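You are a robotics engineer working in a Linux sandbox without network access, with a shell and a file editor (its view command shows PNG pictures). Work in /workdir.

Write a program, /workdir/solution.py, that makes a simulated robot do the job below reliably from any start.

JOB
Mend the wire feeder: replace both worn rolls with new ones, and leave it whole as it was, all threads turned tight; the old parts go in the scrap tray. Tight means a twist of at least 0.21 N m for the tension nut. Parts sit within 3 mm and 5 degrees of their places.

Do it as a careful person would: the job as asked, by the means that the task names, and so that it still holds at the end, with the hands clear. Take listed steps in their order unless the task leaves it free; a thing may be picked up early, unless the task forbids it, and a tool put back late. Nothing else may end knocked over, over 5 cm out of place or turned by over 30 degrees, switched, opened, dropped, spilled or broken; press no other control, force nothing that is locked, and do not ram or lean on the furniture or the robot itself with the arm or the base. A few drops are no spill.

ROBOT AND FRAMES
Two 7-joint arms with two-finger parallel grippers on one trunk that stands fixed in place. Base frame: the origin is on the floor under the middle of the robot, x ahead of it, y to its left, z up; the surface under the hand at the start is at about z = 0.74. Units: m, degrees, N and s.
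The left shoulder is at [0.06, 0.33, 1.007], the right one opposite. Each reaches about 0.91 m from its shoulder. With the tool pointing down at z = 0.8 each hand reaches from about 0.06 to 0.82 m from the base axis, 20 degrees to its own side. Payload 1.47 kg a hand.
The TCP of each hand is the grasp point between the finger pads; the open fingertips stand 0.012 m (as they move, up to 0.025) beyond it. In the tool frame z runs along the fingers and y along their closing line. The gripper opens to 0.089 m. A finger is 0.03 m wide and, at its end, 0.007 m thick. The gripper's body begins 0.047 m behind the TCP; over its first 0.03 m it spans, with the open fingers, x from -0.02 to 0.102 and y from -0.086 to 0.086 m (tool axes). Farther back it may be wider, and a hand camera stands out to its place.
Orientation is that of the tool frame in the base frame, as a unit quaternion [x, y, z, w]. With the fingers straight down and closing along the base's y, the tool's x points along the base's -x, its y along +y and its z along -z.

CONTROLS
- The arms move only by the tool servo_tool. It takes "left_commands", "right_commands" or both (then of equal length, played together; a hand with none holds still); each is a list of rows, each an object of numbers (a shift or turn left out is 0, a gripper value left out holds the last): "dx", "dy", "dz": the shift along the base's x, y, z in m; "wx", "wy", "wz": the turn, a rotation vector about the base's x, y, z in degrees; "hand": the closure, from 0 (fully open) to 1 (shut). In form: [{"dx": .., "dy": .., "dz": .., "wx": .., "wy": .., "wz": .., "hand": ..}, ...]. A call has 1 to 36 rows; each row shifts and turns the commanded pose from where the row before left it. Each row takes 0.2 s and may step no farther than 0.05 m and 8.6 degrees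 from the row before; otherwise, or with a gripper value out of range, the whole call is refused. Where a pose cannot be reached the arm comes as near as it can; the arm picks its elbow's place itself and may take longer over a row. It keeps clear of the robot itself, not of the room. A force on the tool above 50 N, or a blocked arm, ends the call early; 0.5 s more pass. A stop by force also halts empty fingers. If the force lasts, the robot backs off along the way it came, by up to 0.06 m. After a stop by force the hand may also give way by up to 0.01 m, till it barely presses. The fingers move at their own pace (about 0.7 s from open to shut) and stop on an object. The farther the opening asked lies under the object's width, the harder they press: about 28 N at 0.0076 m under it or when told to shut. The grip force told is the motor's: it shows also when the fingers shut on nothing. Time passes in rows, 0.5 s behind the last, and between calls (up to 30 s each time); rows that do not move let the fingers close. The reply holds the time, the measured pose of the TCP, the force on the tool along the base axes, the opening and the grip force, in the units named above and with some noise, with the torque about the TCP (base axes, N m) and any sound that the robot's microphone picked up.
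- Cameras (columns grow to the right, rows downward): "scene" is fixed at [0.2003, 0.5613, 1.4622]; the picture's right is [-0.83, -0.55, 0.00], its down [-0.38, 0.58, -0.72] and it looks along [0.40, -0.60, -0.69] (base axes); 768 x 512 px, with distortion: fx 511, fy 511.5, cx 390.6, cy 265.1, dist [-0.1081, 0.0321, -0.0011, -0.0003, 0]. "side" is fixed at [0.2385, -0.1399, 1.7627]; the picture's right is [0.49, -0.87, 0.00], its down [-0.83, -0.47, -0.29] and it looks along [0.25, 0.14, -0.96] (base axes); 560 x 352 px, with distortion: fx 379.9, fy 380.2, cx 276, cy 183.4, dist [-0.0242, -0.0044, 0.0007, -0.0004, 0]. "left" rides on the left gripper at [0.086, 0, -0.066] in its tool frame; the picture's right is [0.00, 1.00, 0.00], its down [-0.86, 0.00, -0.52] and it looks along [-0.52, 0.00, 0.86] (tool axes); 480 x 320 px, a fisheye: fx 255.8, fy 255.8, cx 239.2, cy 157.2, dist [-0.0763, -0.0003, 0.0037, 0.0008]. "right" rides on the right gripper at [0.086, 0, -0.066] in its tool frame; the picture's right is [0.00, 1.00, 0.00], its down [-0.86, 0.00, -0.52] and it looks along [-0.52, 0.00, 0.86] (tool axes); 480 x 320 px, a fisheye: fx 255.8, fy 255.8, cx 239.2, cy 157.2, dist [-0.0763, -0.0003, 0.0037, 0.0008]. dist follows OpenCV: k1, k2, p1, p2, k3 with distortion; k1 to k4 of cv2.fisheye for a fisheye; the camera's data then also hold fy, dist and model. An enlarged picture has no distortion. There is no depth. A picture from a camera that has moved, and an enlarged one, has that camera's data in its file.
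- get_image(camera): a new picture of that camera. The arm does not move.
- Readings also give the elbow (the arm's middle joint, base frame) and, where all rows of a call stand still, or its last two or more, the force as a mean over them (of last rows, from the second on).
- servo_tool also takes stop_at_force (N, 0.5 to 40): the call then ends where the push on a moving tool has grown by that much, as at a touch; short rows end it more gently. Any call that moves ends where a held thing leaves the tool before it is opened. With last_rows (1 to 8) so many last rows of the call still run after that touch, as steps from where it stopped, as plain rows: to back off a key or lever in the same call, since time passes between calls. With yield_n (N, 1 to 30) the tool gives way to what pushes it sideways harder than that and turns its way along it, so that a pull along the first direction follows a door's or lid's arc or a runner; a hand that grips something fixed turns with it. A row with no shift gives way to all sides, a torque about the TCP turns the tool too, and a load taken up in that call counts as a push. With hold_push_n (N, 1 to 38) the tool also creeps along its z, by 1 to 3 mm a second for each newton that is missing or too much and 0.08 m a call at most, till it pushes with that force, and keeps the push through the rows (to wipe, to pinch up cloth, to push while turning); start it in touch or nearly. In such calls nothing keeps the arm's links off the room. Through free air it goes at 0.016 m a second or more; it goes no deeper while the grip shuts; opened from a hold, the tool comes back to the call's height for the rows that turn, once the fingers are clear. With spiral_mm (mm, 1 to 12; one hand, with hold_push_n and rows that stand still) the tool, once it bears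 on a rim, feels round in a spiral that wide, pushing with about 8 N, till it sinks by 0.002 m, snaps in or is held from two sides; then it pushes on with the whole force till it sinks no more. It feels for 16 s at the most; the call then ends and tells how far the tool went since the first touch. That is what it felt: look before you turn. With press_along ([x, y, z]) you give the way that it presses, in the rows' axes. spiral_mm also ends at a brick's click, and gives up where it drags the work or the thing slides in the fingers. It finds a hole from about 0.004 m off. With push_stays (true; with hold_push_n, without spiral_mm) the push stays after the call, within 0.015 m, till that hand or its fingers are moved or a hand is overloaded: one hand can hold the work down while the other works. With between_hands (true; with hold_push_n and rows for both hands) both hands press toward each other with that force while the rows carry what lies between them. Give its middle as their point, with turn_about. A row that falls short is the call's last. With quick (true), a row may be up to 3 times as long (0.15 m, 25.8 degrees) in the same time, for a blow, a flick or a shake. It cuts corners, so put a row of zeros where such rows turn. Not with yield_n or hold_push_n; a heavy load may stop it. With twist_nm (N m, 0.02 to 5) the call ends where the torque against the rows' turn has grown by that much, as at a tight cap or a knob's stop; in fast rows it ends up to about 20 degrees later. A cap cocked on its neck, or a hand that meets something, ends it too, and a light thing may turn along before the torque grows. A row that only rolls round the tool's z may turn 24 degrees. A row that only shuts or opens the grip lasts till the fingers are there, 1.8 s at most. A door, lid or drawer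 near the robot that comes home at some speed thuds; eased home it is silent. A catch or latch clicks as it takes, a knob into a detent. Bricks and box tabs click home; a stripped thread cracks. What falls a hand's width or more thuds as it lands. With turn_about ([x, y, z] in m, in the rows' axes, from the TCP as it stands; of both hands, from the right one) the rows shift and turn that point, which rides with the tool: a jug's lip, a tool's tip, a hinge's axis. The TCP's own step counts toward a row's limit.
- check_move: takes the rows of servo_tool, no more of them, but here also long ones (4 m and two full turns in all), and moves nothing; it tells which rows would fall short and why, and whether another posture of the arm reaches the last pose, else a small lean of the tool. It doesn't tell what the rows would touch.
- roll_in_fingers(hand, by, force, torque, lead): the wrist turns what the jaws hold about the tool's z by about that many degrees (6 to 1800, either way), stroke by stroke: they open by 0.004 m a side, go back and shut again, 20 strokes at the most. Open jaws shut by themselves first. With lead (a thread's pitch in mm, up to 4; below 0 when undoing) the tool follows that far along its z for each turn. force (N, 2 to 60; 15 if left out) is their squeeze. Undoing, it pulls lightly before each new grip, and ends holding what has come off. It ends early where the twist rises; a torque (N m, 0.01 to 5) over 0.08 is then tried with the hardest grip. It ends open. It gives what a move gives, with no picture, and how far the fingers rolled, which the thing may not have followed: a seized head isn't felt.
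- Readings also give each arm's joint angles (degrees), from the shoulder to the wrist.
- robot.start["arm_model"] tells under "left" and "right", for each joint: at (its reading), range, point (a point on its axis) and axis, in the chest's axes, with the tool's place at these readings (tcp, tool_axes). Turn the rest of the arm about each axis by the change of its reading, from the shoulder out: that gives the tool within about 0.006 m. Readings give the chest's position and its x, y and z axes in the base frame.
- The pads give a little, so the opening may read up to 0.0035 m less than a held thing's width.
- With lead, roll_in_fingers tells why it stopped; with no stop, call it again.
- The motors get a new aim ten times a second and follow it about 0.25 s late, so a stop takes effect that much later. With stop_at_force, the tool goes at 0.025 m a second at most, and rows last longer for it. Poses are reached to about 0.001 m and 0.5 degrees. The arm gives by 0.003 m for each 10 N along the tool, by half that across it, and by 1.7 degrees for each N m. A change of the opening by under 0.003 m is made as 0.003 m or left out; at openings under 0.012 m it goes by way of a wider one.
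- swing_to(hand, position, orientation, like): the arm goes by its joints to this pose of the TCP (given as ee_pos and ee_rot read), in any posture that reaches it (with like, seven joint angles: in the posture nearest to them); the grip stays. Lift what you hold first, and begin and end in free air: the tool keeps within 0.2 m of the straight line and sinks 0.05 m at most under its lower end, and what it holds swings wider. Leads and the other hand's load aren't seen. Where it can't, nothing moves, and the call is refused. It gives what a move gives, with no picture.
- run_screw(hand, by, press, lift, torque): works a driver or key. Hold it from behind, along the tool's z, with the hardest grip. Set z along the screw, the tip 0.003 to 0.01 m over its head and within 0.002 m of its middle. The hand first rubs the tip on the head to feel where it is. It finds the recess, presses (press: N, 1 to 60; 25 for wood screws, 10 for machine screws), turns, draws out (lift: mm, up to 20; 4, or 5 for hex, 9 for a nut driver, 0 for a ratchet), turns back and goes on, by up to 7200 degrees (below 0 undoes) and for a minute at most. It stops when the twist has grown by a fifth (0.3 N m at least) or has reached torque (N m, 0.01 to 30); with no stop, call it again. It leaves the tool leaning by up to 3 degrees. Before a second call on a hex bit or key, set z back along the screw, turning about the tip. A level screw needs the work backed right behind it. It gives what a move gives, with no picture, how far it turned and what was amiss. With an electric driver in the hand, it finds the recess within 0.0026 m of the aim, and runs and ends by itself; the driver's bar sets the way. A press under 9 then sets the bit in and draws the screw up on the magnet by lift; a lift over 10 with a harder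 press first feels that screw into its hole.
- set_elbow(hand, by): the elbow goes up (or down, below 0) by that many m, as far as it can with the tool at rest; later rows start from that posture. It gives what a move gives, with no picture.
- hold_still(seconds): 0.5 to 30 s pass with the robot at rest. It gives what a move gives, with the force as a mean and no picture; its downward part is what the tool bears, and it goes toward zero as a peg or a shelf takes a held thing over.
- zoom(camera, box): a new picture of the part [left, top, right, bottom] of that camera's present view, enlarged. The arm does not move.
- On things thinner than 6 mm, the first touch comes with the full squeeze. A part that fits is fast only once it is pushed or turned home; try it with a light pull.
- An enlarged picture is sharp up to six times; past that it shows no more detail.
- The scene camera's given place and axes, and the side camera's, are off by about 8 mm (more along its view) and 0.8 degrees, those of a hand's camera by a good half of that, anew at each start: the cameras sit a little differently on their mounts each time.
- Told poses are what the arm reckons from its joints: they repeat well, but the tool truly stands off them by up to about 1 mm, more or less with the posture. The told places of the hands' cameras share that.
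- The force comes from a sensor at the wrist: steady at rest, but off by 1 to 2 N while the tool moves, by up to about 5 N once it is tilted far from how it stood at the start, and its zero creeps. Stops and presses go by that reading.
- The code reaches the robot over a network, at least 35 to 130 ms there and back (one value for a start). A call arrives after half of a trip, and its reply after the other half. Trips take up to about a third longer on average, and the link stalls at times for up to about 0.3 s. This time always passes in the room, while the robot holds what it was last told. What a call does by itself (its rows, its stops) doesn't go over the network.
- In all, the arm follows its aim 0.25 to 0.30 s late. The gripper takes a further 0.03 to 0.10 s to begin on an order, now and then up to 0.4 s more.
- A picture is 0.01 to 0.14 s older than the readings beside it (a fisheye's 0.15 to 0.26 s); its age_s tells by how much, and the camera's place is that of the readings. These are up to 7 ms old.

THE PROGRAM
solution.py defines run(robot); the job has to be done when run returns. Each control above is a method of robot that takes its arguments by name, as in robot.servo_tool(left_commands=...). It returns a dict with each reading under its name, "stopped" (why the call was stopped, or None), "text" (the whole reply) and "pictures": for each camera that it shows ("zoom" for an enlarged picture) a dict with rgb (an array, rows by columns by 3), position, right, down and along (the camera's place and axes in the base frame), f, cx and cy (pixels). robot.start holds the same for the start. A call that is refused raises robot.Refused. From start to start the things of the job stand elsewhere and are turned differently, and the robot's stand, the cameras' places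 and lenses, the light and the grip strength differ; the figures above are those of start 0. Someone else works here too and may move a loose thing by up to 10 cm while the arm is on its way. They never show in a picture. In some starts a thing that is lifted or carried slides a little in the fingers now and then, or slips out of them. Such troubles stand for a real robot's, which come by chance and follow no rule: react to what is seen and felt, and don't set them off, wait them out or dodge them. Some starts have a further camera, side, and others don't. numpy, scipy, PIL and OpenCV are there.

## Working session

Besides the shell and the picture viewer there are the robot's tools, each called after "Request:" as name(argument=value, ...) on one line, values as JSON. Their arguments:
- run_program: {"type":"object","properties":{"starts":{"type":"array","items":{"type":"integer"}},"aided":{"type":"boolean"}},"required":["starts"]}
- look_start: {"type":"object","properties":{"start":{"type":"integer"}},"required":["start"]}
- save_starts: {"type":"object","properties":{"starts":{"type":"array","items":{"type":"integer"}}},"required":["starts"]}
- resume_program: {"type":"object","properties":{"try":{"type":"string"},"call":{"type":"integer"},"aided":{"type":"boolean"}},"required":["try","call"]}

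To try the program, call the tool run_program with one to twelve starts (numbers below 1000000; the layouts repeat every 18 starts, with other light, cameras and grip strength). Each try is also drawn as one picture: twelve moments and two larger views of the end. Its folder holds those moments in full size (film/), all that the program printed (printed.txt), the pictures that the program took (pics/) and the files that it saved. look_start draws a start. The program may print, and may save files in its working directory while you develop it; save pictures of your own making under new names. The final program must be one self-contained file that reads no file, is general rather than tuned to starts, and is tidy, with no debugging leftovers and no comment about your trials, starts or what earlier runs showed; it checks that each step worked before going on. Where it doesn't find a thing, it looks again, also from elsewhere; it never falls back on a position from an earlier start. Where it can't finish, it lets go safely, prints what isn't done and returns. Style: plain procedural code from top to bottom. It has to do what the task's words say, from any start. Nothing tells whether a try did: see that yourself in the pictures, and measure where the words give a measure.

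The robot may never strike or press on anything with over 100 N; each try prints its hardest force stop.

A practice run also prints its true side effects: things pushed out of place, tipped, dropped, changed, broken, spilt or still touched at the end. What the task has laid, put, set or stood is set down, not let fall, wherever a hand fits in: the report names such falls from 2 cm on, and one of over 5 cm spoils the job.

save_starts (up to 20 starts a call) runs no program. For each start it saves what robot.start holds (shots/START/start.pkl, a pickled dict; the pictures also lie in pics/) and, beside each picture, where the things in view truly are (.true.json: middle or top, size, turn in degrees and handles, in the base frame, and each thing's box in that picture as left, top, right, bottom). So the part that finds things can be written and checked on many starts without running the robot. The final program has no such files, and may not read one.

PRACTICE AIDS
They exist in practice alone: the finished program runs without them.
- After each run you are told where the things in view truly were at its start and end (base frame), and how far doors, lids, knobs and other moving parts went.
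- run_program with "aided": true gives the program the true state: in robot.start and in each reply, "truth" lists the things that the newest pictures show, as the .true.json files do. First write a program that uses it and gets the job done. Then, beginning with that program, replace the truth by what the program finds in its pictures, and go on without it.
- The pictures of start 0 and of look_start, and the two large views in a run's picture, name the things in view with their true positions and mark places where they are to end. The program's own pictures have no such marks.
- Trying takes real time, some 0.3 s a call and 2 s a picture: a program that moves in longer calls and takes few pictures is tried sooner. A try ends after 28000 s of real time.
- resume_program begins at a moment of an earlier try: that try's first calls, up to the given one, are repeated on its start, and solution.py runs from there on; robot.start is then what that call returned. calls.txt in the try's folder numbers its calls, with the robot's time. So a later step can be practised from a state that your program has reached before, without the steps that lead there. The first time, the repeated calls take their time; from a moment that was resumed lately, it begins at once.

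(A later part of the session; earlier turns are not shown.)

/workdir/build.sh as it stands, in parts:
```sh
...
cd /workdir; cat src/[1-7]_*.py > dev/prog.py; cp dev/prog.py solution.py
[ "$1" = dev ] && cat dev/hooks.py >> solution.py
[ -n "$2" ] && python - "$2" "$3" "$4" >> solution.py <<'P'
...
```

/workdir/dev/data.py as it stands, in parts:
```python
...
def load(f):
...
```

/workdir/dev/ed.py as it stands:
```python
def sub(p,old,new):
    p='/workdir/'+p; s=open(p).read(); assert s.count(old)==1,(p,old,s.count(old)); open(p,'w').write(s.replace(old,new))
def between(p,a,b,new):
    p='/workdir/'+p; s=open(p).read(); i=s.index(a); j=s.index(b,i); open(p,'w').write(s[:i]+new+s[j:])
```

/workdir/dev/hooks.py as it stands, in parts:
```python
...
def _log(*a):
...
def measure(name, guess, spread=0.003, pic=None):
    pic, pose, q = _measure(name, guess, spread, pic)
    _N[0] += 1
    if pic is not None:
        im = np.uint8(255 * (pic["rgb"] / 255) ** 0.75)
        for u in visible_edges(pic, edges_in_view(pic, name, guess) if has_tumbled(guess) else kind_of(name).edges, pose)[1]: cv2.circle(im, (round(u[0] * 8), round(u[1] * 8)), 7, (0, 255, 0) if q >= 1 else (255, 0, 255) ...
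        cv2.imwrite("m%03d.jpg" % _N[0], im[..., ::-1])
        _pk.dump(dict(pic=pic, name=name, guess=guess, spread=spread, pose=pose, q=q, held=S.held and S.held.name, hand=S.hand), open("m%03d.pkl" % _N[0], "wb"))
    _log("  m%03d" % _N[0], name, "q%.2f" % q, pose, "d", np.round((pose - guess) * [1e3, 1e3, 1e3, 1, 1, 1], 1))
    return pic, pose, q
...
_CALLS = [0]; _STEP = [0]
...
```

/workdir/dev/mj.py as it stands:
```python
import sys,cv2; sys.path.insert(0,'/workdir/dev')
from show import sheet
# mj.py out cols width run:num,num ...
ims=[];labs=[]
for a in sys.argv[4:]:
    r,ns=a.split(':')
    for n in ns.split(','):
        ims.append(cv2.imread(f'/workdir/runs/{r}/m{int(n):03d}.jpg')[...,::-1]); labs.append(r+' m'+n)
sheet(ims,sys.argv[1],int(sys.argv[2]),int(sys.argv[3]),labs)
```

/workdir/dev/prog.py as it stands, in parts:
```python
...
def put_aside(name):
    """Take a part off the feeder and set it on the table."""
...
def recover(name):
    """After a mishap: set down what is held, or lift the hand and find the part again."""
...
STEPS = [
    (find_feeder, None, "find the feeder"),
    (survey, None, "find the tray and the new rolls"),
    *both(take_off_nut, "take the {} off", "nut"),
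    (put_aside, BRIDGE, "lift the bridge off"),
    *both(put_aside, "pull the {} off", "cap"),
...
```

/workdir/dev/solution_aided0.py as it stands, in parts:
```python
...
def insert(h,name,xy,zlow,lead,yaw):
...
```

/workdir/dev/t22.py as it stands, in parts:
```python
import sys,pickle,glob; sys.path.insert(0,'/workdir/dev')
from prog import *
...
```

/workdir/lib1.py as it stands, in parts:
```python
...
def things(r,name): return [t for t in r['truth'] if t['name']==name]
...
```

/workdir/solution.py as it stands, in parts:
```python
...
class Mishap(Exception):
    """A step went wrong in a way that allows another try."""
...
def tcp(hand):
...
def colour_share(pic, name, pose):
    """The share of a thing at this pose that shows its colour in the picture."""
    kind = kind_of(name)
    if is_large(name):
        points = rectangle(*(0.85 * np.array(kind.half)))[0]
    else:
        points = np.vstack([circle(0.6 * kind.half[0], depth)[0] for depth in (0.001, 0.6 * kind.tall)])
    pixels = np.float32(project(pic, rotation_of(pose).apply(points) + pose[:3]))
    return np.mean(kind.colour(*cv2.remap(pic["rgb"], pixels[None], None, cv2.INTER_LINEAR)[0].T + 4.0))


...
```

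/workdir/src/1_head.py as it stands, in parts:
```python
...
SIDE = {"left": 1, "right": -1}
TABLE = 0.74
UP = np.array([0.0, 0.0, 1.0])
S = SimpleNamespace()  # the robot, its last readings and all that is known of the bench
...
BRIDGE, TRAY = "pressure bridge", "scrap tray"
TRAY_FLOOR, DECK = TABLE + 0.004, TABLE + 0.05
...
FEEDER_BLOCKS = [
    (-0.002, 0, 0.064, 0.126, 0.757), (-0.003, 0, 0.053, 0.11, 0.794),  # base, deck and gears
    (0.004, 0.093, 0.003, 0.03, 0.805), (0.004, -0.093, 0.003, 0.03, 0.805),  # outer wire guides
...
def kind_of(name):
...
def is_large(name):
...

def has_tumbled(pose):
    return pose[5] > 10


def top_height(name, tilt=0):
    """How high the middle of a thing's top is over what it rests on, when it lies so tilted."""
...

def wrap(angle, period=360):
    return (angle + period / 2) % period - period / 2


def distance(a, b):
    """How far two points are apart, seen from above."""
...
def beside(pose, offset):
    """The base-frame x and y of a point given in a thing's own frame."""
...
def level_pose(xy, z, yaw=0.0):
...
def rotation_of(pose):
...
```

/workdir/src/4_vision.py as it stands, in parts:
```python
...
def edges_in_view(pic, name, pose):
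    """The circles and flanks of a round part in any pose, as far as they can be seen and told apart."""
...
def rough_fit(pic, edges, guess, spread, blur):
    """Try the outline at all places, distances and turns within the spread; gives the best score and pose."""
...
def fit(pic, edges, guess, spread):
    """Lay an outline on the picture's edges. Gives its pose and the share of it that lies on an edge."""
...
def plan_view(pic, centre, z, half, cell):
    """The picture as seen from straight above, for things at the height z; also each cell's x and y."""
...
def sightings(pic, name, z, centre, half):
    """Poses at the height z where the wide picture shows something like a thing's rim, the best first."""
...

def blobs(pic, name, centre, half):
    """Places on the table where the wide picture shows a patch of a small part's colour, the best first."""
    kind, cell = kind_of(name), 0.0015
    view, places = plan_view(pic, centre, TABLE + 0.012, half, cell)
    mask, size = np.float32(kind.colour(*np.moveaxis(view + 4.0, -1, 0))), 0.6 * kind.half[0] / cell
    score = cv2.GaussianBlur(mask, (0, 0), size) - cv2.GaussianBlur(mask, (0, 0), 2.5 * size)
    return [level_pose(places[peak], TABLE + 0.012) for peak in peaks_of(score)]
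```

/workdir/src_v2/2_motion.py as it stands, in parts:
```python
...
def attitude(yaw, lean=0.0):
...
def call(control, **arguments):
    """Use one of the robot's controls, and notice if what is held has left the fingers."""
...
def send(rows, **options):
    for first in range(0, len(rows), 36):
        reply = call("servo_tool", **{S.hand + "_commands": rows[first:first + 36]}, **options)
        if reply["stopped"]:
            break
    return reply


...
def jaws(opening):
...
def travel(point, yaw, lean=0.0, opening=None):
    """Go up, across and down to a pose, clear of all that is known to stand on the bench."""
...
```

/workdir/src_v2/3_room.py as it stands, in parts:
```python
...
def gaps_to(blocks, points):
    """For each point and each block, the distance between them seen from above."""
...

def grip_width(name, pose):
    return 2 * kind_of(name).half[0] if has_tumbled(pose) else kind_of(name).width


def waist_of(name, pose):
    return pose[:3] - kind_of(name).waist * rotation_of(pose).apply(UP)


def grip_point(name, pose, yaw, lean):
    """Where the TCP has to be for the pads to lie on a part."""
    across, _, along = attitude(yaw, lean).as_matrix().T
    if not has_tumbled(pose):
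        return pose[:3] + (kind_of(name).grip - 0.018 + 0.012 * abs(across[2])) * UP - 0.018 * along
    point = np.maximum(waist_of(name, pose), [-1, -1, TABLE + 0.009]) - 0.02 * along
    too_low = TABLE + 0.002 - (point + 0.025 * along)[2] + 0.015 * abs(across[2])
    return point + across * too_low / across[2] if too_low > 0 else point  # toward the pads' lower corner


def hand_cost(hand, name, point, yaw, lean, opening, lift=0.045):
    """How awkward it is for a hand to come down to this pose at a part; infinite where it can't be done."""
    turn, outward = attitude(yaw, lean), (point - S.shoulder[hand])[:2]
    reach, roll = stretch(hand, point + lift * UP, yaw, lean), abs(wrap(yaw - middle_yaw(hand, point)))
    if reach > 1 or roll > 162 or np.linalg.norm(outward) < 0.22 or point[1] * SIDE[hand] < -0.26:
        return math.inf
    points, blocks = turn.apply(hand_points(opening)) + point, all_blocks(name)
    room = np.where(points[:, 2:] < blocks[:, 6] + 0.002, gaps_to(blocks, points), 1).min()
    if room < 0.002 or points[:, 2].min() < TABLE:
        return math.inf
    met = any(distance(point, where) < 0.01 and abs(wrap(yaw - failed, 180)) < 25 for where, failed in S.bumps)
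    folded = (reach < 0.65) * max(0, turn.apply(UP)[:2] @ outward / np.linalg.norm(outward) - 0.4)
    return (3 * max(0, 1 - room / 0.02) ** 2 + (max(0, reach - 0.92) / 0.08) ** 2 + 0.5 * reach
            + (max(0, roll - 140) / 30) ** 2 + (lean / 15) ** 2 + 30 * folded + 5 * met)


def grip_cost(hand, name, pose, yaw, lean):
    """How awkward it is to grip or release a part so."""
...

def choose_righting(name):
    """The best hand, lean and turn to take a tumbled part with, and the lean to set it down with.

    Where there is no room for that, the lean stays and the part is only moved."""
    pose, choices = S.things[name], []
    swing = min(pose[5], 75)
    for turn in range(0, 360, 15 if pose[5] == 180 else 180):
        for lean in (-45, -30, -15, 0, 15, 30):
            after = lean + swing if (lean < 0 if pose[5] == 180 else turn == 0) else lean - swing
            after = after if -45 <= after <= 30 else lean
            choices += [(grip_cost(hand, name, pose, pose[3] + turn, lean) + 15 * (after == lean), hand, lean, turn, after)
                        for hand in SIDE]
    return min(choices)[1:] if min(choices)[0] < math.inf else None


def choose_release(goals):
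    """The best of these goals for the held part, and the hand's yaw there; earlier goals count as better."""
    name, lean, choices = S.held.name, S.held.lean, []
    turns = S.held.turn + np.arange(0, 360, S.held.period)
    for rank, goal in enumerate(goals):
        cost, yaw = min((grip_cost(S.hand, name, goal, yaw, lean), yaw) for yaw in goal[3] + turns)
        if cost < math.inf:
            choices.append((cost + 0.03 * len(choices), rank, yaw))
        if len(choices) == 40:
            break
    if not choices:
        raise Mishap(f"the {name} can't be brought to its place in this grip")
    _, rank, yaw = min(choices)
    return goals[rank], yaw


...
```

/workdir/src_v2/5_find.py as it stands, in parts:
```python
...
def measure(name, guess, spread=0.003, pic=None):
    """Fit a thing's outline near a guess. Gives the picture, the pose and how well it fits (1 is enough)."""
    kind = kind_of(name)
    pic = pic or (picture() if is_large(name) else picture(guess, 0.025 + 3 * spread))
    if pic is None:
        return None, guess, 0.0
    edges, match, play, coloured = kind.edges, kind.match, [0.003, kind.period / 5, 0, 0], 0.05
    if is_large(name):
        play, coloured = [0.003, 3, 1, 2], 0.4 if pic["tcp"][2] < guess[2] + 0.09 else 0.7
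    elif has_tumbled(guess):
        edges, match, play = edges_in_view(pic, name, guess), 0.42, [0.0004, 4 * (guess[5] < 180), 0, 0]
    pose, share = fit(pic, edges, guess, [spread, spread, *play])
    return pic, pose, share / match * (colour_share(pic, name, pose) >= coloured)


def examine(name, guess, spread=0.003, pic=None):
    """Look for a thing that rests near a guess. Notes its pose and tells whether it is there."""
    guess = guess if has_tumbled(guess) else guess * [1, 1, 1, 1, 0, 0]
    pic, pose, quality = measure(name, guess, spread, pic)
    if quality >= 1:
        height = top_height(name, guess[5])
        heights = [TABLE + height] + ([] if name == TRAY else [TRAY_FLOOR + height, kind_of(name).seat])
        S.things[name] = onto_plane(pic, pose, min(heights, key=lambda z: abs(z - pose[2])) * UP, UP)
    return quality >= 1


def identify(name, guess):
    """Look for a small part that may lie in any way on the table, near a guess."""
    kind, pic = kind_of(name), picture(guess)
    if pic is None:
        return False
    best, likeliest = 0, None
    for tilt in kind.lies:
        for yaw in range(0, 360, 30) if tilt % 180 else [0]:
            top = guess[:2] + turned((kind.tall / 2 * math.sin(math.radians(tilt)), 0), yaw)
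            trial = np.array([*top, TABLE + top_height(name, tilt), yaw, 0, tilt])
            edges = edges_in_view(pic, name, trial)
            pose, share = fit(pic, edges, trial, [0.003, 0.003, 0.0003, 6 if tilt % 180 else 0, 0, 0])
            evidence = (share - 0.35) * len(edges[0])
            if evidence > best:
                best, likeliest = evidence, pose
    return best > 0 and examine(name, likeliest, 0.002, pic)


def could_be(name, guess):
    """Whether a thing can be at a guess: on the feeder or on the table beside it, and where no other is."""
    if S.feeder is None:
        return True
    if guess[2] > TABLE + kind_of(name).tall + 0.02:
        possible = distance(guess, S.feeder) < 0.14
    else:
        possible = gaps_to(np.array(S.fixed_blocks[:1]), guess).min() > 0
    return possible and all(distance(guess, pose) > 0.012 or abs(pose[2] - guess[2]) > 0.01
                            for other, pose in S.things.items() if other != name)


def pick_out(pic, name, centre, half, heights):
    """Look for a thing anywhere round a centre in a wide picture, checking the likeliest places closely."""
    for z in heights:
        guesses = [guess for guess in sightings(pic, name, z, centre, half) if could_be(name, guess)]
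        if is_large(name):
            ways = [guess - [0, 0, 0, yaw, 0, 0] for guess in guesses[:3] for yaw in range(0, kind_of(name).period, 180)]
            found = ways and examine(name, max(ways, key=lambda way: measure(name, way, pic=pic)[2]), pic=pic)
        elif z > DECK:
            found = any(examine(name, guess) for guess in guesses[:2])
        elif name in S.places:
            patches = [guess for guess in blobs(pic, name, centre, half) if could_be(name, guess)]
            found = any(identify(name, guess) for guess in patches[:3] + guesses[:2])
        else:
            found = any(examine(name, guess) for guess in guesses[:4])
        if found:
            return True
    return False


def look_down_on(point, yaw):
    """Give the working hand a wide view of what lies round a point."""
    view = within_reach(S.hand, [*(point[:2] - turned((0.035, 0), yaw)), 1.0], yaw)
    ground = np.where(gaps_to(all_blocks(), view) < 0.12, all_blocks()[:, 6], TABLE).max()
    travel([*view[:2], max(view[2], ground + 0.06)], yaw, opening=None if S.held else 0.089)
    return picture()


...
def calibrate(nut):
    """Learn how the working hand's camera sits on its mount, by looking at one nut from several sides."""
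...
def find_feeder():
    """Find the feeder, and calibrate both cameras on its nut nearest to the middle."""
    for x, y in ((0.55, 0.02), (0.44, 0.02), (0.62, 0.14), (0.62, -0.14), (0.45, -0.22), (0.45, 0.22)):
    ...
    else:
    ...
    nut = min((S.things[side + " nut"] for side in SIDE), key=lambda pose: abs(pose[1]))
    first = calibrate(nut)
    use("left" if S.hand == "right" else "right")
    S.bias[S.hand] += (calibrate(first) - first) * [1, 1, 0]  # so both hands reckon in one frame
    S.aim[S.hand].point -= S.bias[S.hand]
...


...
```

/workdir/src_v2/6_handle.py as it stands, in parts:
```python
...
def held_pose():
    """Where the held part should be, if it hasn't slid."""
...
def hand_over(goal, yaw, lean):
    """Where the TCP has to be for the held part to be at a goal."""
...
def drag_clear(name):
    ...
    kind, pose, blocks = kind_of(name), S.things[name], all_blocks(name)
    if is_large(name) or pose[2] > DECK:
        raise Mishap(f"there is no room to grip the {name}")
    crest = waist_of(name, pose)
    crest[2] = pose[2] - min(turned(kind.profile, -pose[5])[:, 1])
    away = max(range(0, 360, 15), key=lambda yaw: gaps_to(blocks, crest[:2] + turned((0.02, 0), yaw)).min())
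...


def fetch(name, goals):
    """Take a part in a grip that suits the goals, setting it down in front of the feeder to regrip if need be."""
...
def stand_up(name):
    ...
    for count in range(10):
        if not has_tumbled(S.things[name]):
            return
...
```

View /tmp/a.png

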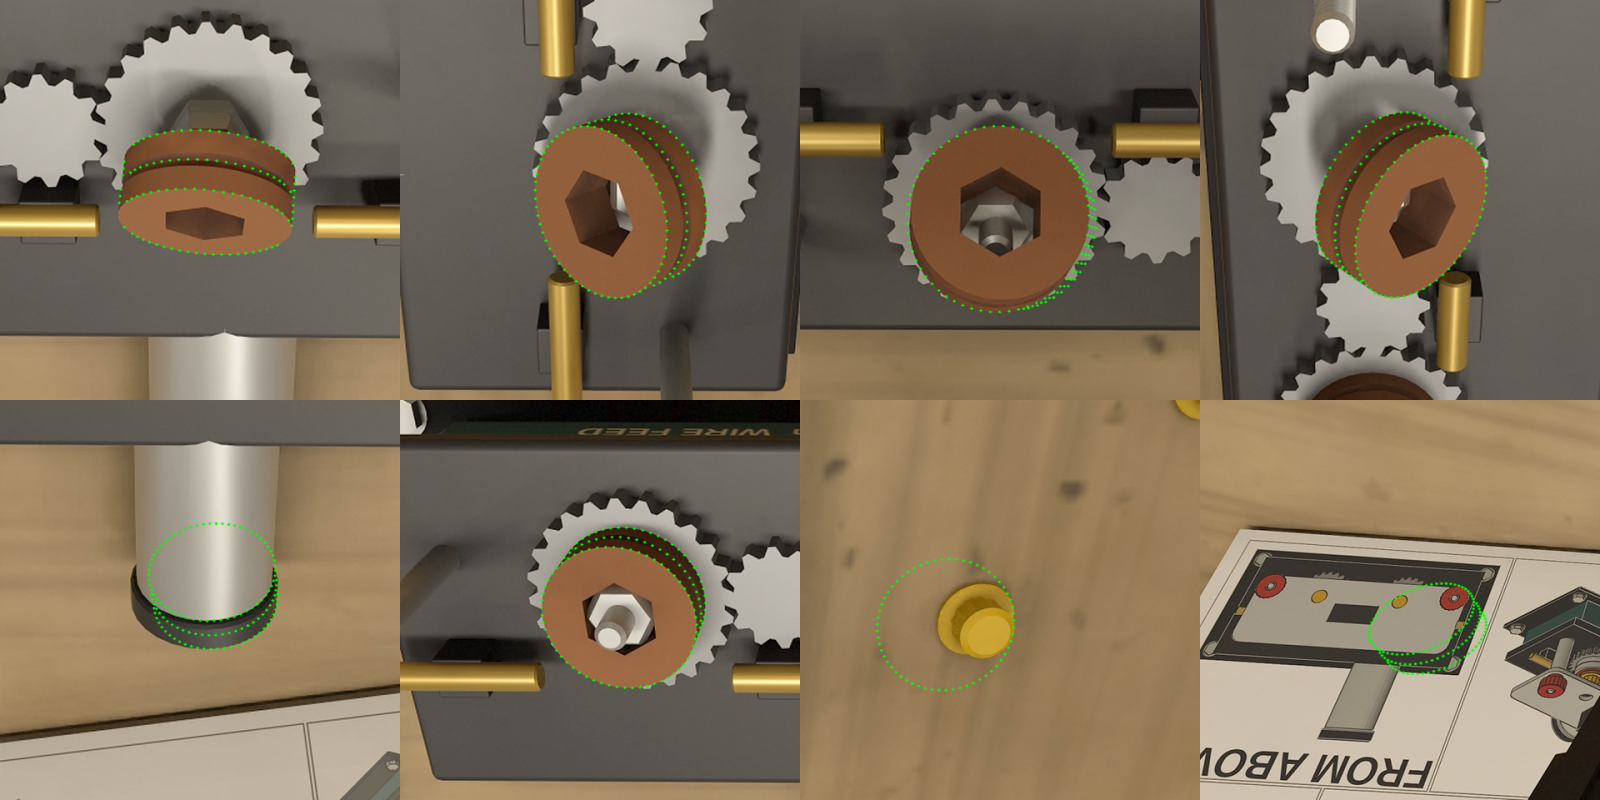

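```bash
cd /workdir && python - <<'E'
import sys; sys.path.insert(0,'dev')
from ed import *
sub('src/1_head.py','''def has_tumbled(pose):
    return pose[5] > 10
''','''def has_tumbled(name, pose):
    return not is_large(name) and pose[5] > 4
''')
sub('src/1_head.py','''(-0.003, 0, 0.053, 0.11, 0.794),  # base, deck and gears''','''(-0.003, 0, 0.053, 0.11, DECK),  # base and deck
    (-0.016, 0, 0.029, 0.069, 0.794),  # gears''')
# room
between('src/3_room.py','def grip_width','def hand_cost','''def grip_width(name, pose):
    return 2 * kind_of(name).half[0] if has_tumbled(name, pose) else kind_of(name).width


def waist_of(name, pose):
    return pose[:3] - kind_of(name).waist * rotation_of(pose).apply(UP)


def ground_round(name, pose):
    """How high the fingertips have to stay round a part that may lie on the feeder."""
    blocks = np.array(S.fixed_blocks)
    under = (gaps_to(blocks, pose) < kind_of(name).half[0] + 0.012) & (blocks[:, 6] < 0.8) & (pose[2] > DECK)
    return blocks[under, 6].max(initial=TABLE - 0.001) + 0.0025


def grip_point(name, pose, yaw, lean):
    """Where the TCP has to be for the pads to lie on a part."""
    across, _, along = attitude(yaw, lean).as_matrix().T
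    lowest = ground_round(name, pose) - 0.025 * along[2] + 0.015 * abs(across[2])
    if not has_tumbled(name, pose):
        point = pose[:3] + (kind_of(name).grip - 0.018 + 0.012 * abs(across[2])) * UP - 0.018 * along
        return np.maximum(point, [-1, -1, lowest])
    point = np.maximum(waist_of(name, pose), [-1, -1, ground_round(name, pose) + 0.0065]) - 0.02 * along
    return point + across * (lowest - point[2]) / across[2] if lowest > point[2] else point  # by the pads' corner


''')
between('src/3_room.py','def choose_righting','def choose_release','''def choose_righting(name):
    """The best hand, lean and turn to take a tumbled part with, and the lean to set it down with.

    Where there is no room for that, the lean stays and the part is only moved."""
    pose, choices = S.things[name], []
    for turn in range(0, 360, 15):
        slant = abs(math.sin(math.radians(pose[5])) * math.sin(math.radians(turn)))  # of the pads against it
        for lean in (-45, -30, -15, 0, 15, 30) if slant < 0.35 else ():
            way = math.cos(math.radians(turn)) if pose[5] < 165 else -1 if lean >= 0 else 1
            after = lean + way * min(pose[5], 75)
            after = after if -45 <= after <= 30 else lean
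            for hand in SIDE:
                cost = grip_cost(hand, name, pose, pose[3] + turn, lean) + 10 * slant
                choices.append((cost + 15 * (after == lean and pose[5] > 45), hand, lean, turn, after))
    return min(choices)[1:] if min(choices)[0] < math.inf else None


''')
# find
sub('src/5_find.py','''    elif has_tumbled(guess):
        edges, match, play = edges_in_view(pic, name, guess), 0.42, [0.0004, 4 * (guess[5] < 180), 0, 0]
''','''    elif has_tumbled(name, guess):
        edges, match, coloured = edges_in_view(pic, name, guess), 0.42, 0.3
        play = [0.0004, 4 * (guess[5] < 180), 0, 0] if guess[5] in kind.lies else [0.002, 4, 0, 3]
''')
sub('src/5_find.py','guess = guess if has_tumbled(guess) else','guess = guess if has_tumbled(name, guess) else')
sub('src/5_find.py','''        height = top_height(name, guess[5])
        heights = [TABLE + height] + ([] if name == TRAY else [TRAY_FLOOR + height, kind_of(name).seat])
''','''        heights = np.add([TABLE] if name == TRAY else [TABLE, TRAY_FLOOR], top_height(name, guess[5]))
        if name != TRAY and not guess[5]:
            heights = [*heights, kind_of(name).seat]
''')
between('src/5_find.py','def identify','def pick_out','''def lying(name, middle, yaw, tilt):
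    """The pose of a small part that has its middle at this point."""
    pose = np.array([*middle, yaw, 0, tilt], float)
    return pose + [*(kind_of(name).tall / 2 * rotation_of(pose).apply(UP)), 0, 0, 0]


def fit_any_way(pic, name, guess, spread):
    """Fit a small part that may be tilted. Gives how much of the picture that explains, and the pose."""
    edges = edges_in_view(pic, name, guess)
    pose, share = fit(pic, edges, guess, spread)
    return (share - 0.35) * len(edges[0]), pose


def identify(name, guess):
    """Look for a small part that may lie in any way on the table, near a guess."""
    pic, fits = picture(guess), []
    if pic is None:
        return False
    for tilt in kind_of(name).lies:
        for yaw in range(0, 360, 30) if tilt % 180 else [0]:
            trial = lying(name, guess[:3], yaw, tilt)
            trial[2] = TABLE + top_height(name, tilt)
            fits.append(fit_any_way(pic, name, trial, [0.003, 0.003, 0.0003, 6 if tilt % 180 else 0, 0, 0]))
    evidence, pose = max(fits, key=first)
    return evidence > 0 and examine(name, pose, 0.002, pic)


def make_out(name, guess):
    """Look for a small part that lies askew on other things, somewhere on the line of sight to a guess."""
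    pic, fits = picture(guess), []
    if pic is None:
        return False
    sight = guess[:3] - pic["position"]
    for z in np.arange(TABLE + 0.012, 0.86, 0.025):
        for tilt in range(0, max(kind_of(name).lies) + 1, 18):
            for yaw in range(0, 360, 24) if tilt % 180 else [0]:
                trial = lying(name, guess[:3] + sight * (z - guess[2]) / sight[2], yaw, tilt)
                edges = edges_in_view(pic, name, trial)
                score, pose = rough_fit(pic, edges, trial, np.array([0.004, 0.004, 0.001, 0]), 4)
                fits.append(((score - 0.3) * len(edges[0]), pose))
    for keep in (12, 8, 3):
        fits = [fit_any_way(pic, name, pose, [0.002, 0.002, 0.004, 8, 0, 6])
                for _, pose in sorted(fits, key=first)[-keep:]]
    evidence, pose = max(fits, key=first)
    if not 0 <= pose[5] <= 180:
        pose[3], pose[5] = pose[3] + 180, abs(wrap(pose[5]))
    return evidence > 12 and could_be(name, pose) and examine(name, pose, 0.002, pic)


def could_be(name, guess):
    """Whether a thing can be at a guess: on the feeder or on the table beside it, and where no other is."""
    if S.feeder is None:
        return True
    if guess[2] > TABLE + kind_of(name).tall + 0.02:
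        possible = distance(guess, S.feeder) < 0.16
    else:
        possible = gaps_to(np.array([block for block in S.fixed_blocks if block[6] > guess[2] - 0.01]), guess).min() > 0
    return possible and all(distance(guess, pose) > 0.012 or abs(pose[2] - guess[2]) > 0.01
                            for other, pose in S.things.items() if other != name)


''')
sub('src/5_find.py','blobs(pic, name, centre, half) if','blobs(pic, name, TABLE + 0.012, centre, half) if')
sub('src/5_find.py','''def look_down_on''','''def pick_out_askew(pic, name, centre):
    """Look for a small part that has fallen onto other things, and see it from a second side."""
    guesses = blobs(pic, name, 0.8, centre, 0.13)[:3] + sightings(pic, name, 0.815, centre, 0.13)[:3]
    if not any(make_out(name, guess) for guess in guesses):
        return False
    look_down_on(S.things[name], S.aim[S.hand].yaw + 90)
    return examine(name, S.things[name], 0.002)


def look_down_on''')
sub('src/5_find.py','''                return True
    for hand in [S.hand] if S.held else SIDE:''','''                return True
        for yaw in S.first_view + np.arange(45, 360, 90) if name in S.places and not is_large(name) else ():
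            if pick_out_askew(look_down_on(centre, yaw * SIDE[S.hand]), name, centre):
                return True
    for hand in [S.hand] if S.held else SIDE:''')
between('src/4_vision.py','def blobs','\n\n\n# ---' if False else '    mask, size','''def blobs(pic, name, z, centre, half):
    """Places at the height z where the wide picture shows a patch of a small part's colour, the best first."""
    kind, cell = kind_of(name), 0.0015
    view, places = plan_view(pic, centre, z, half, cell)
''')
sub('src/4_vision.py','level_pose(places[peak], TABLE + 0.012)','level_pose(places[peak], z)')
sub('src/1_head.py','''def wrap(angle''','''def first(pair):
    return pair[0]


def wrap(angle''')
sub('src/5_find.py','''    first = calibrate(nut)''','''    place = calibrate(nut)''')
sub('src/5_find.py','(calibrate(first) - first)','(calibrate(place) - place)')
sub('src/2_motion.py','''    for first in range(0, len(rows), 36):
        reply = call("servo_tool", **{S.hand + "_commands": rows[first:first + 36]}, **options)''','''    for done in range(0, len(rows), 36):
        reply = call("servo_tool", **{S.hand + "_commands": rows[done:done + 36]}, **options)''')
sub('src/6_handle.py','has_tumbled(S.things[name])','has_tumbled(name, S.things[name])')
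sub('dev/hooks.py','has_tumbled(guess)','has_tumbled(name, guess)')
sub('dev/hooks.py','''        _pk.dump(dict(pic=pic, name''','''        _pk.dump(dict(pic=dict(pic, gradients={}), name''')
E
cat >> dev/hooks.py <<'E'
_picture = picture
_P = [0]
def picture(centre=None, half=0.034):
    pic = _picture(centre, half)
    if pic is not None and _sys._getframe(1).f_code.co_name in ("make_out", "look_down_on", "identify"):
        _P[0] += 1; _pk.dump(dict(pic=pic, centre=centre, things=dict(S.things)), open("p%03d.pkl" % _P[0], "wb"))
        cv2.imwrite("p%03d.jpg" % _P[0], np.uint8(255 * (pic["rgb"] / 255) ** 0.75)[..., ::-1]); _log("  p%03d" % _P[0], _sys._getframe(1).f_code.co_name, centre)
    return pic
E
cat > dev/x_drop.py <<'E'

def x_drop(_):
    for name, dx, dy in _TODO:
        try:
            _log("=== DROP", name, dx, dy, _CALLS[0])
            fetch(name, [])
            goal = level_pose(beside(S.feeder, (dx, dy)), 0.85, S.feeder[3])
            yaw, lean = S.aim[S.hand].yaw if name != BRIDGE else S.feeder[3] + S.held.turn, S.held.lean
            goal[2] = 0.878 + kind_of(name).tall
            travel(hand_over(goal, yaw, lean), yaw, lean)
            S.things[name], S.held = held_pose(), None
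            jaws(0.089); call("hold_still", seconds=1.5)
        except Mishap as e: _log("fail", e)
        for attempt in range(4):
            try:
                recover(name); put_aside(name); break
            except Mishap as e: _log("fail", e)
            except GiveUp as e: _log("GIVEUP", e); print("GIVEUP", name); return
        else: print("FAILED", name); return
        _log("=== DONE", name, S.things.get(name), _CALLS[0])
    print("all done")
STEPS[:] = [(x_drop, "x", "")] * 30
E
./build.sh dev; cd dev; python - <<'E'
from off import *
g=np.array([.5255,.089,.8208,-7.2,0,40.8])
for n in (67,69,75,77,83,85,87,92,94,102,104):
    d=pickle.load(open(f'/workdir/runs/033_start202/m{n:03d}.pkl','rb')); _,p,q=measure(d['name'],g,.004,d['pic']); print(n,round(q,2),((p-g)*[1e3,1e3,1e3,1,1,1]).round(1))
E
python t21.py; python t22.py; grep "=====" ../runs/033_start203/log.txt
```

```text
1552 solution.py
67 1.96 [ 0.4 -0.1 -0.5  0.   0.   0.1]
69 1.98 [ 0.4 -0.1 -0.5  0.   0.   0.1]
75 1.85 [-0.   0.2  0.3  0.1  0.   0.1]
77 1.87 [-0.   0.1  0.3  0.1  0.   0.1]
83 1.87 [-0.2  0.   0.1 -0.1  0.   0. ]
85 1.91 [-0.1  0.   0.1 -0.   0.  -0.2]
87 1.87 [-0.2  0.   0.1  0.   0.   0. ]
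92 1.94 [-0.1 -0.4  0.3  0.1  0.  -0. ]
94 1.94 [-0.1 -0.4  0.3  0.1  0.   0. ]
102 2.06 [ 0.3 -0.  -0.2 -0.   0.  -0. ]
104 2.04 [ 0.4 -0.  -0.3  0.   0.  -0. ]
2 right nut 1.32 1.4 [ 0.3  1.2 -0.2  0. ]
3 right nut 1.27 1.28 [0.3 1.3 0.1 0. ]
6 right nut 1.21 1.17 [-0.2  0.1  0.1 -1. ]
7 right nut 1.14 1.44 [0.6 0.6 0.2 0.1]
11 left cap 2.1 2.21 [ 0.5 -1.  -0.4  0. ]
12 left cap 1.53 1.64 [ 0.1 -0.3  0.1  0. ]
16 left cap 1.63 1.59 [-0.1  0.9 -0.6  0. ]
17 left cap 1.48 1.59 [-0.3  0.1  0.5  0.1]
21 right cap 1.78 1.9 [-0.8  0.9 -0.1 -0.2]
22 right cap 1.5 1.53 [-0.1 -0.1 -0.1  0.2]
26 left new roll 0.87 2.12 [-0.1 -1.2  0.1  0.5]
28 left new roll 0.58 2.19 [-0.3 -0.9  0.1  0.1]
30 left new roll 0.0 0.0 [-0.1 -0.4  0.3 -0.2]
44 upright tested
FALSE 26_start119/m154.pkl left nut [ 0.562  0.079  0.758  0.77   0.    47.   ] 0.5769230769230769
60 junk tested
0 > persist ===== find_feeder None call 0
119 > persist ===== survey None call 106
152 > persist ===== take_off_nut left nut call 146
319 > persist ===== take_off_nut right nut call 248
478 > persist ===== put_aside pressure bridge call 351
542 > persist ===== put_aside left cap call 390
585 > persist ===== put_aside right cap call 422
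627 > persist ===== scrap left worn roll call 453
684 > persist ===== scrap right worn roll call 498
771 > persist ===== fit_roll left new roll call 561
829 > persist ===== fit_roll right new roll call 599
905 > persist ===== fit_cap left cap call 648
950 > persist ===== fit_cap right cap call 690
1006 > persist ===== put_on pressure bridge call 736
1076 > persist ===== start_nut left nut call 782
1129 > persist ===== start_nut right nut call 826
1178 > persist ===== tighten left nut call 867
1318 > persist ===== tighten right nut call 960
1449 > persist ===== scrap left worn roll call 1045
1455 > persist ===== scrap right worn roll call 1052
```

```bash
cd /workdir && mkdir -p /tmp/v2 && cat src_v2/[1-7]_*.py > /tmp/v2/prog.py && sed 's#/workdir/dev#/tmp/v2#' dev/t22.py > /tmp/v2/t22.py && (cd /tmp/v2 && python t22.py); cat > /tmp/todo.py <<'E'
_TODO = [("left worn roll", -0.016, 0.04), ("left worn roll", -0.012, 0.046), ("left worn roll", -0.02, 0.0), ("left cap", -0.016, 0.03), ("left nut", 0.0, 0.06), ("left new roll", -0.01, 0.035), ("right cap", 0.02, -0.02), ("right nut", -0.03, 0.0)]
E
./build.sh dev 033_start203 453 1; cat dev/x_drop.py /tmp/todo.py >> solution.py
```

```text
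60 junk tested
tray t_a_45.pkl (0.48, -0.125) [ 0.487 -0.14   0.754 33.055  0.    90.   ] 0.4776247848537006
1553 solution.py
```

Request:
resume_program(try="033_start203", call=453)

```text
start 203: the program ran to its end; ended at 965 s after 277 calls; force stops 0; side effects: none; picture: runs/034_start203/film.png
truly, at the start (base frame, m): new roll middle [0.522, 0.265, 0.747], turned -171.0 degrees; new roll middle [0.674, 0.135, 0.747], turned -163.0 degrees; pressure bridge middle [0.581, 0.0, 0.821], turned -90.0 degrees; roll cap middle [0.565, 0.04, 0.817], turned -90.0 degrees; roll cap middle [0.565, -0.04, 0.817], turned -90.0 degrees; tension nut middle [0.557, 0.092, 0.844], turned -90.0 degrees; tension nut middle [0.557, -0.092, 0.844], turned -90.0 degrees; worn roll middle [0.565, 0.04, 0.801], turned -90.0 degrees; worn roll middle [0.565, -0.04, 0.801], turned -90.0 degrees; scrap top [0.546, -0.282, 0.744], turned -65.0 degrees; scrap tray middle [0.546, -0.282, 0.757], turned -65.0 degrees
truly, at the end (base frame, m): new roll middle [0.522, 0.265, 0.747], turned -171.0 degrees; new roll middle [0.674, 0.135, 0.747], turned -163.0 degrees; pressure bridge middle [0.342, -0.439, 0.775], turned -90.0 degrees; roll cap middle [0.44, 0.021, 0.748], turned 147.0 degrees; roll cap middle [0.421, -0.181, 0.748], turned -90.0 degrees; tension nut middle [0.441, 0.1, 0.749], turned -157.0 degrees; tension nut middle [0.441, -0.099, 0.749], turned 89.0 degrees; worn roll middle [0.557, 0.002, 0.801], turned -102.0 degrees; worn roll middle [0.565, -0.04, 0.801], turned -90.0 degrees; scrap top [0.546, -0.282, 0.744], turned -65.0 degrees; leaflet middle [0.84, -0.057, 0.873], turned -93.0 degrees; scrap tray middle [0.546, -0.282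, 0.757], turned -65.0 degrees
FAILED left worn roll
```

```bash
cd /workdir && grep -v "drift\|  p0" runs/034_start203/log.txt | cut -c1-170 | head -80; ls runs/034_start203/p*.jpg | wc -l
```

```text
627 > persist ===== x_drop x call 453
627 === DROP left worn roll -0.016 0.04 453
627 > take left worn roll right 0 270
642   m001 left worn roll q1.59 [ 0.5654  0.0404  0.8088 -0.013   0.      0.    ] d [-0.1 -0.   0.8  0.   0.   0. ]
647   m002 left worn roll q1.41 [ 0.5653  0.0408  0.8089 -0.2212  0.      0.    ] d [-0.1  1.   0.9 -0.2  0.   0. ]
656 < take True [ 0.0002 -0.      0.0138] 0.04
664 > recover left worn roll
667 > search left worn roll
684   m003 left worn roll q1.64 [0.5663 0.0413 0.809  0.3012 0.     0.    ] d [1.  0.8 1.  0.3 0.  0. ]
684 < search True [0.5668 0.0413 0.808  0.3012 0.     0.    ]
684 > take left worn roll left 0 270
703   m004 left worn roll q1.60 [0.5659 0.0412 0.8091 0.2642 0.     0.    ] d [-0.9 -0.1  1.1 -0.   0.   0. ]
708   m005 left worn roll q1.36 [ 0.5656  0.0415  0.8089 -0.0574  0.      0.    ] d [-0.3  1.   0.9 -0.3  0.   0. ]
716 < take True [0.0004 0.     0.0135] 0.04
726   m006 left worn roll q1.68 [   0.4615    0.1815    0.7802 -359.4819    0.        0.    ] d [-0.1  1.1  0.7  0.4  0.   0. ]
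726 < check_grip [0.0003 0.     0.0137] 269.64 0.04
731   call 524 stopped in row 6 (left hand): the force on the tool changed  [] [0.4622 0.1799 0.7671] [0.8 0.4 0.5]
731 > let_go left worn roll [   0.4622    0.1802    0.754  -359.4819    0.        0.    ] tcp [0.4622 0.1799 0.7671] held at [   0.4622    0.1802    0.7534 -359.4819    0
733 === DONE left worn roll [   0.4622    0.1802    0.754  -359.4819    0.        0.    ] 526
733 === DROP left worn roll -0.012 0.046 526
733 > take left worn roll left 0 30
748   m007 left worn roll q1.76 [   0.4621    0.1812    0.7548 -359.0707    0.        0.    ] d [-0.2  1.   0.8  0.4  0.   0. ]
754   m008 left worn roll q1.78 [   0.462     0.181     0.7547 -358.9831    0.        0.    ] d [-0.6 -0.5  0.7  0.1  0.   0. ]
759 < take True [ 0.0001 -0.      0.0135] 0.04
766 > recover left worn roll
770 > search left worn roll
774   m009 left worn roll q0.45 [ 0.6472  0.1051  0.8083 -6.8247  0.      0.    ] d [ 2.9  0.1  0.3 -6.8  0.   0. ]
774   m010 left worn roll q0.21 [0.4446 0.0751 0.8088 0.2976 0.     0.    ] d [-1.7  0.1  0.8  0.3  0.   0. ]
774   m011 left worn roll q0.52 [ 0.637   0.1015  0.819  11.3496  0.      0.    ] d [-1.3  5.5  3.  11.3  0.   0. ]
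774   m012 left worn roll q0.27 [ 0.4543  0.0717  0.8155 -2.5955  0.      0.    ] d [ 2.   1.1 -0.5 -2.6  0.   0. ]
774   m013 left worn roll q0.61 [ 0.6473  0.1098  0.8037 -7.5507  0.      0.    ] d [-0.   3.2 -0.3 -7.6  0.   0. ]
774   m014 left worn roll q0.21 [0.4455 0.0791 0.8049 5.011  0.     0.    ] d [-0.8  2.6  0.9  5.   0.   0. ]
774   m015 left worn roll q0.46 [  0.552   -0.0427   0.8488 -14.9664   0.       0.    ] d [ -3.8   0.8  -0.2 -15.    0.    0. ]
774   m016 left worn roll q0.00 [ 0.5513  0.0208  0.8513 -5.5454  0.      0.    ] d [ 0.  -0.2  2.3 -5.5  0.   0. ]
783   m017 left worn roll q0.45 [ 0.674   0.1109  0.8104 -4.5214  0.      0.    ] d [-0.3  4.4  2.4 -4.5  0.   0. ]
783   m018 left worn roll q0.24 [ 0.48   -0.0905  0.8096  0.4866  0.      0.    ] d [-2.3 -0.5  1.6  0.5  0.   0. ]
783   m019 left worn roll q0.52 [ 0.6777  0.1036  0.8168 20.6311  0.      0.    ] d [ 1.9  0.   0.8 20.6  0.   0. ]
783   m020 left worn roll q0.26 [ 0.4839  0.0754  0.8152 -9.9709  0.      0.    ] d [ -1.4  -2.6  -0.8 -10.    0.    0. ]
783   m021 left worn roll q0.52 [  0.6742   0.1137   0.8041 -10.0574   0.       0.    ] d [ -0.1   4.2   0.1 -10.1   0.    0. ]
783   m022 left worn roll q0.28 [ 0.4774 -0.0914  0.8061 -1.4031  0.      0.    ] d [-1.9  0.1  2.1 -1.4  0.   0. ]
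783   m023 left worn roll q0.38 [  0.5792  -0.0358   0.8499 -13.543    0.       0.    ] d [ -5.1   1.6   0.9 -13.5   0.    0. ]
783   m024 left worn roll q0.00 [ 0.5875  0.0271  0.8512 -1.1652  0.      0.    ] d [ 0.1  0.   2.2 -1.2  0.   0. ]
792   m025 left worn roll q0.24 [ 0.476  -0.0606  0.8096 -6.4944  0.      0.    ] d [ 1.2 -2.2  1.6 -6.5  0.   0. ]
792   m026 left worn roll q0.38 [0.4718 0.1096 0.8071 2.8322 0.     0.    ] d [ 1.5  1.6 -0.9  2.8  0.   0. ]
792   m027 left worn roll q0.31 [  0.4806  -0.0539   0.8177 -10.4856   0.       0.    ] d [  1.3  -1.4   1.7 -10.5   0.    0. ]
792   m028 left worn roll q0.26 [ 0.4771  0.1105  0.8158 10.3143  0.      0.    ] d [-2.3  1.  -0.2 10.3  0.   0. ]
792   m029 left worn roll q0.23 [ 0.4742 -0.0636  0.8049 12.6444  0.      0.    ] d [ 2.4 -2.1  0.9 12.6  0.   0. ]
792   m030 left worn roll q0.35 [ 0.4679  0.1044  0.8023 -9.4906  0.      0.    ] d [ 0.6 -3.6 -1.7 -9.5  0.   0. ]
792   m031 left worn roll q0.37 [ 0.5787 -0.0054  0.8507 -1.8392  0.      0.    ] d [ 0.4 -1.   1.7 -1.8  0.   0. ]
792   m032 left worn roll q0.00 [0.5812 0.0625 0.851  9.7796 0.     0.    ] d [ 1.4 -0.5  2.   9.8  0.   0. ]
800   m033 left worn roll q0.53 [0.6378 0.134  0.8079 0.3123 0.     0.    ] d [-0.5  0.5 -0.1  0.3  0.   0. ]
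800   m034 left worn roll q0.23 [ 0.4452 -0.0609  0.8118 -0.9583  0.      0.    ] d [-4.1 -3.9  3.8 -1.   0.   0. ]
800   m035 left worn roll q0.53 [0.6319 0.1365 0.8162 5.5393 0.     0.    ] d [-0.4  1.5  0.2  5.5  0.   0. ]
800   m036 left worn roll q0.30 [ 0.4471 -0.0554  0.8166  0.734   0.      0.    ] d [-2.2  0.   0.6  0.7  0.   0. ]
800   m037 left worn roll q0.53 [ 0.6396  0.134   0.8051 -4.9747  0.      0.    ] d [-0.2 -1.1  1.1 -5.   0.   0. ]
800   m038 left worn roll q0.21 [ 0.4444 -0.0643  0.8078 -0.6816  0.      0.    ] d [-4.9 -4.4  3.8 -0.7  0.   0. ]
800   m039 left worn roll q0.35 [  0.5498  -0.0093   0.8496 -13.1174   0.       0.    ] d [  3.   -0.4   0.6 -13.1   0.    0. ]
800   m040 left worn roll q0.52 [ 0.5475  0.0591  0.8514 -4.2041  0.      0.    ] d [ 0.6  0.5  2.4 -4.2  0.   0. ]
815   m041 left worn roll q1.84 [  0.5689   0.073    0.8139 317.7064   0.      76.6995] d [ 0. -0.  0.  0.  0.  0.]
825   m042 left worn roll q2.04 [  0.5688   0.0724   0.8133 318.087    0.      76.3658] d [-0.1 -0.6 -0.7  0.4  0.  -0.3]
825 < search True [  0.5688   0.0724   0.8133 318.087    0.      76.3658]
825 < choose_righting ('right', 30, 165, -42.44443697168012) [  0.5688   0.0724   0.8133 318.087    0.      76.3658]
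825 > take left worn roll right 30 165
846   m043 left worn roll q1.84 [  0.5687   0.0725   0.814  314.5078   0.      72.4767] d [-0.1  0.   0.7 -3.6  0.  -3.9]
850   m044 left worn roll q1.17 [  0.5693   0.0726   0.8134 318.1701   0.      75.2709] d [ 0.6  0.1 -0.6  3.7  0.   2.8]
856 < take True [ 0.0046 -0.      0.017 ] 0.042
873   m045 left worn roll q1.00 [   0.3599    0.0614    0.7816 -256.4323    0.        0.    ] d [ -2.1   0.7   2.2 -16.6   0.    0. ]
873 < check_grip [ 0.0024 -0.0015  0.0192] 181.59 0.042
877   call 657 stopped in row 4 (right hand): the force on the tool changed [] [0.3675 0.0465 0.7704] [ 0.6  0.6 -0.2]
877 > let_go left worn roll [   0.3622    0.0604    0.754  -256.517     0.        0.    ] tcp [0.3675 0.0465 0.7704] held at [   0.3622    0.0604    0.7579 -256.517     0
879 > search left worn roll
892   m046 left worn roll q1.80 [  0.3627   0.0602   0.7548 -17.9485   0.       0.    ] d [  0.1  -0.2   0.7 -17.9   0.    0. ]
892 < search True [  0.3625   0.0605   0.754  -17.9485   0.       0.    ]
892 === DONE left worn roll [  0.3625   0.0605   0.754  -17.9485   0.       0.    ] 667
892 === DROP left worn roll -0.02 0.0 667
892 > take left worn roll left 0 30
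901   m047 left worn roll q1.78 [  0.3631   0.0598   0.7548 -17.7892   0.       0.    ] d [ 0.6 -0.8  0.8  0.2  0.   0. ]
906   m048 left worn roll q1.73 [  0.3631   0.0596   0.7548 -18.0274   0.       0.    ] d [-0.5 -0.3  0.8 -0.2  0.   0. ]
915 < take True [ 0.    -0.     0.014] 0.04
922 > recover left worn roll
20
```

```bash
cd /workdir && awk '/DROP left worn roll -0.02/{f=1} f' runs/034_start203/log.txt | grep -v "drift\|  p0\| q0\." | cut -c1-170 | head -50; python dev/mj.py /tmp/a.png 3 400 034_start203:41,43,44
```

```text
892 === DROP left worn roll -0.02 0.0 667
892 > take left worn roll left 0 30
901   m047 left worn roll q1.78 [  0.3631   0.0598   0.7548 -17.7892   0.       0.    ] d [ 0.6 -0.8  0.8  0.2  0.   0. ]
906   m048 left worn roll q1.73 [  0.3631   0.0596   0.7548 -18.0274   0.       0.    ] d [-0.5 -0.3  0.8 -0.2  0.   0. ]
915 < take True [ 0.    -0.     0.014] 0.04
922 > recover left worn roll
926 > search left worn roll
937   m049 left worn roll q1.71 [  0.5565   0.0026   0.8087 -11.672    0.       0.    ] d [ -1.5  -0.8   0.7 -11.7   0.    0. ]
937 < search True [  0.5562   0.0027   0.808  -11.672    0.       0.    ]
937 > drag_clear left worn roll [  0.5562   0.0027   0.808  -11.672    0.       0.    ]
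937 ! drag_clear there is no room to grip the left worn roll
937 fail there is no room to grip the left worn roll
937 > recover left worn roll
937 > search left worn roll
942   m050 left worn roll q1.78 [  0.5571   0.0022   0.8086 -11.8114   0.       0.    ] d [ -0.6  -2.    0.6 -11.8   0.    0. ]
942 < search True [  0.5569   0.002    0.808  -11.8114   0.       0.    ]
942 > drag_clear left worn roll [  0.5569   0.002    0.808  -11.8114   0.       0.    ]
942 ! drag_clear there is no room to grip the left worn roll
942 fail there is no room to grip the left worn roll
942 > recover left worn roll
942 > search left worn roll
947   m051 left worn roll q1.78 [  0.5576   0.002    0.809  -11.6178   0.       0.    ] d [  0.7  -1.5   1.  -11.6   0.    0. ]
947 < search True [  0.5577   0.0015   0.808  -11.6178   0.       0.    ]
947 > drag_clear left worn roll [  0.5577   0.0015   0.808  -11.6178   0.       0.    ]
947 ! drag_clear there is no room to grip the left worn roll
947 fail there is no room to grip the left worn roll
947 > recover left worn roll
947 > search left worn roll
965   m052 left worn roll q1.76 [  0.5577   0.0031   0.8091 -11.4667   0.       0.    ] d [  0.1   0.1   1.1 -11.5   0.    0. ]
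965 < search True [  0.5582   0.0029   0.808  -11.4667   0.       0.    ]
965 > drag_clear left worn roll [  0.5582   0.0029   0.808  -11.4667   0.       0.    ]
965 ! drag_clear there is no room to grip the left worn roll
965 fail there is no room to grip the left worn roll
965 END cpu 31 calls 730 bias {'left': array([0., 0., 0.]), 'right': array([-0.00033205, -0.00073093,  0.        ])}
```

```bash
cd /workdir && python - <<'E'
import sys; sys.path.insert(0,'dev')
from ed import *
sub('src/6_handle.py','''    if is_large(name) or pose[2] > DECK:
        raise Mishap(f"there is no room to grip the {name}")
    crest = waist_of(name, pose)
''','''    if is_large(name):
        raise Mishap(f"there is no room to grip the {name}")
    underfoot = (blocks[:, 6] > TABLE) & (blocks[:, 6] < pose[2] - top_height(name, pose[5]) + 0.006)
    blocks, crest = blocks[~underfoot], waist_of(name, pose)
''')
E
cat > /tmp/todo.py <<'E'
_TODO = [("left worn roll", -0.02, 0.0), ("left cap", -0.016, 0.03), ("left nut", 0.0, 0.06), ("left new roll", -0.01, 0.035), ("right cap", 0.02, -0.02), ("right nut", -0.03, 0.0), ("left worn roll", 0.03, 0.05), ("left worn roll", -0.05, 0.07), ("right new roll", -0.03, -0.02)]
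E
./build.sh dev 033_start203 453 1; cat dev/x_drop.py /tmp/todo.py >> solution.py
cat > dev/xl.sh <<'E'
#!/bin/bash
# short log of a drop scenario
grep -E "===|fail|GIVEUP|< search|drag_clear|choose_righting|> take|SLIP|force on the tool passed|let_go" /workdir/runs/$1/log.txt | sed -E 's/ +/ /g; s/tcp.*//' | cut -c1-150
E
chmod +x dev/xl.sh
```

```text
1554 solution.py
```

Request:
resume_program(try="033_start203", call=453)

```text
start 203: the program ran to its end; ended at 1370 s after 515 calls; force stops 0; side effects: wf worn0 was dropped, not set down; picture: runs/035_start203/film.png
truly, at the start (base frame, m): new roll middle [0.522, 0.265, 0.747], turned -171.0 degrees; new roll middle [0.674, 0.135, 0.747], turned -163.0 degrees; pressure bridge middle [0.581, 0.0, 0.821], turned -90.0 degrees; roll cap middle [0.565, 0.04, 0.817], turned -90.0 degrees; roll cap middle [0.565, -0.04, 0.817], turned -90.0 degrees; tension nut middle [0.557, 0.092, 0.844], turned -90.0 degrees; tension nut middle [0.557, -0.092, 0.844], turned -90.0 degrees; worn roll middle [0.565, 0.04, 0.801], turned -90.0 degrees; worn roll middle [0.565, -0.04, 0.801], turned -90.0 degrees; scrap top [0.546, -0.282, 0.744], turned -65.0 degrees; scrap tray middle [0.546, -0.282, 0.757], turned -65.0 degrees
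truly, at the end (base frame, m): new roll middle [0.363, -0.039, 0.76], turned 24.0 degrees; new roll middle [0.674, 0.135, 0.747], turned -163.0 degrees; pressure bridge middle [0.342, -0.439, 0.775], turned -90.0 degrees; roll cap middle [0.377, 0.039, 0.748], turned -27.0 degrees; roll cap middle [0.421, -0.181, 0.748], turned -90.0 degrees; tension nut middle [0.665, 0.081, 0.749], turned 82.0 degrees; tension nut middle [0.441, -0.099, 0.749], turned 89.0 degrees; worn roll middle [0.471, 0.0, 0.747], turned -67.0 degrees; worn roll middle [0.565, -0.04, 0.801], turned -90.0 degrees; scrap top [0.546, -0.282, 0.744], turned -65.0 degrees; scrap tray middle [0.546, -0.282, 0.757], turned -65.0 degrees
FAILED left new roll
```

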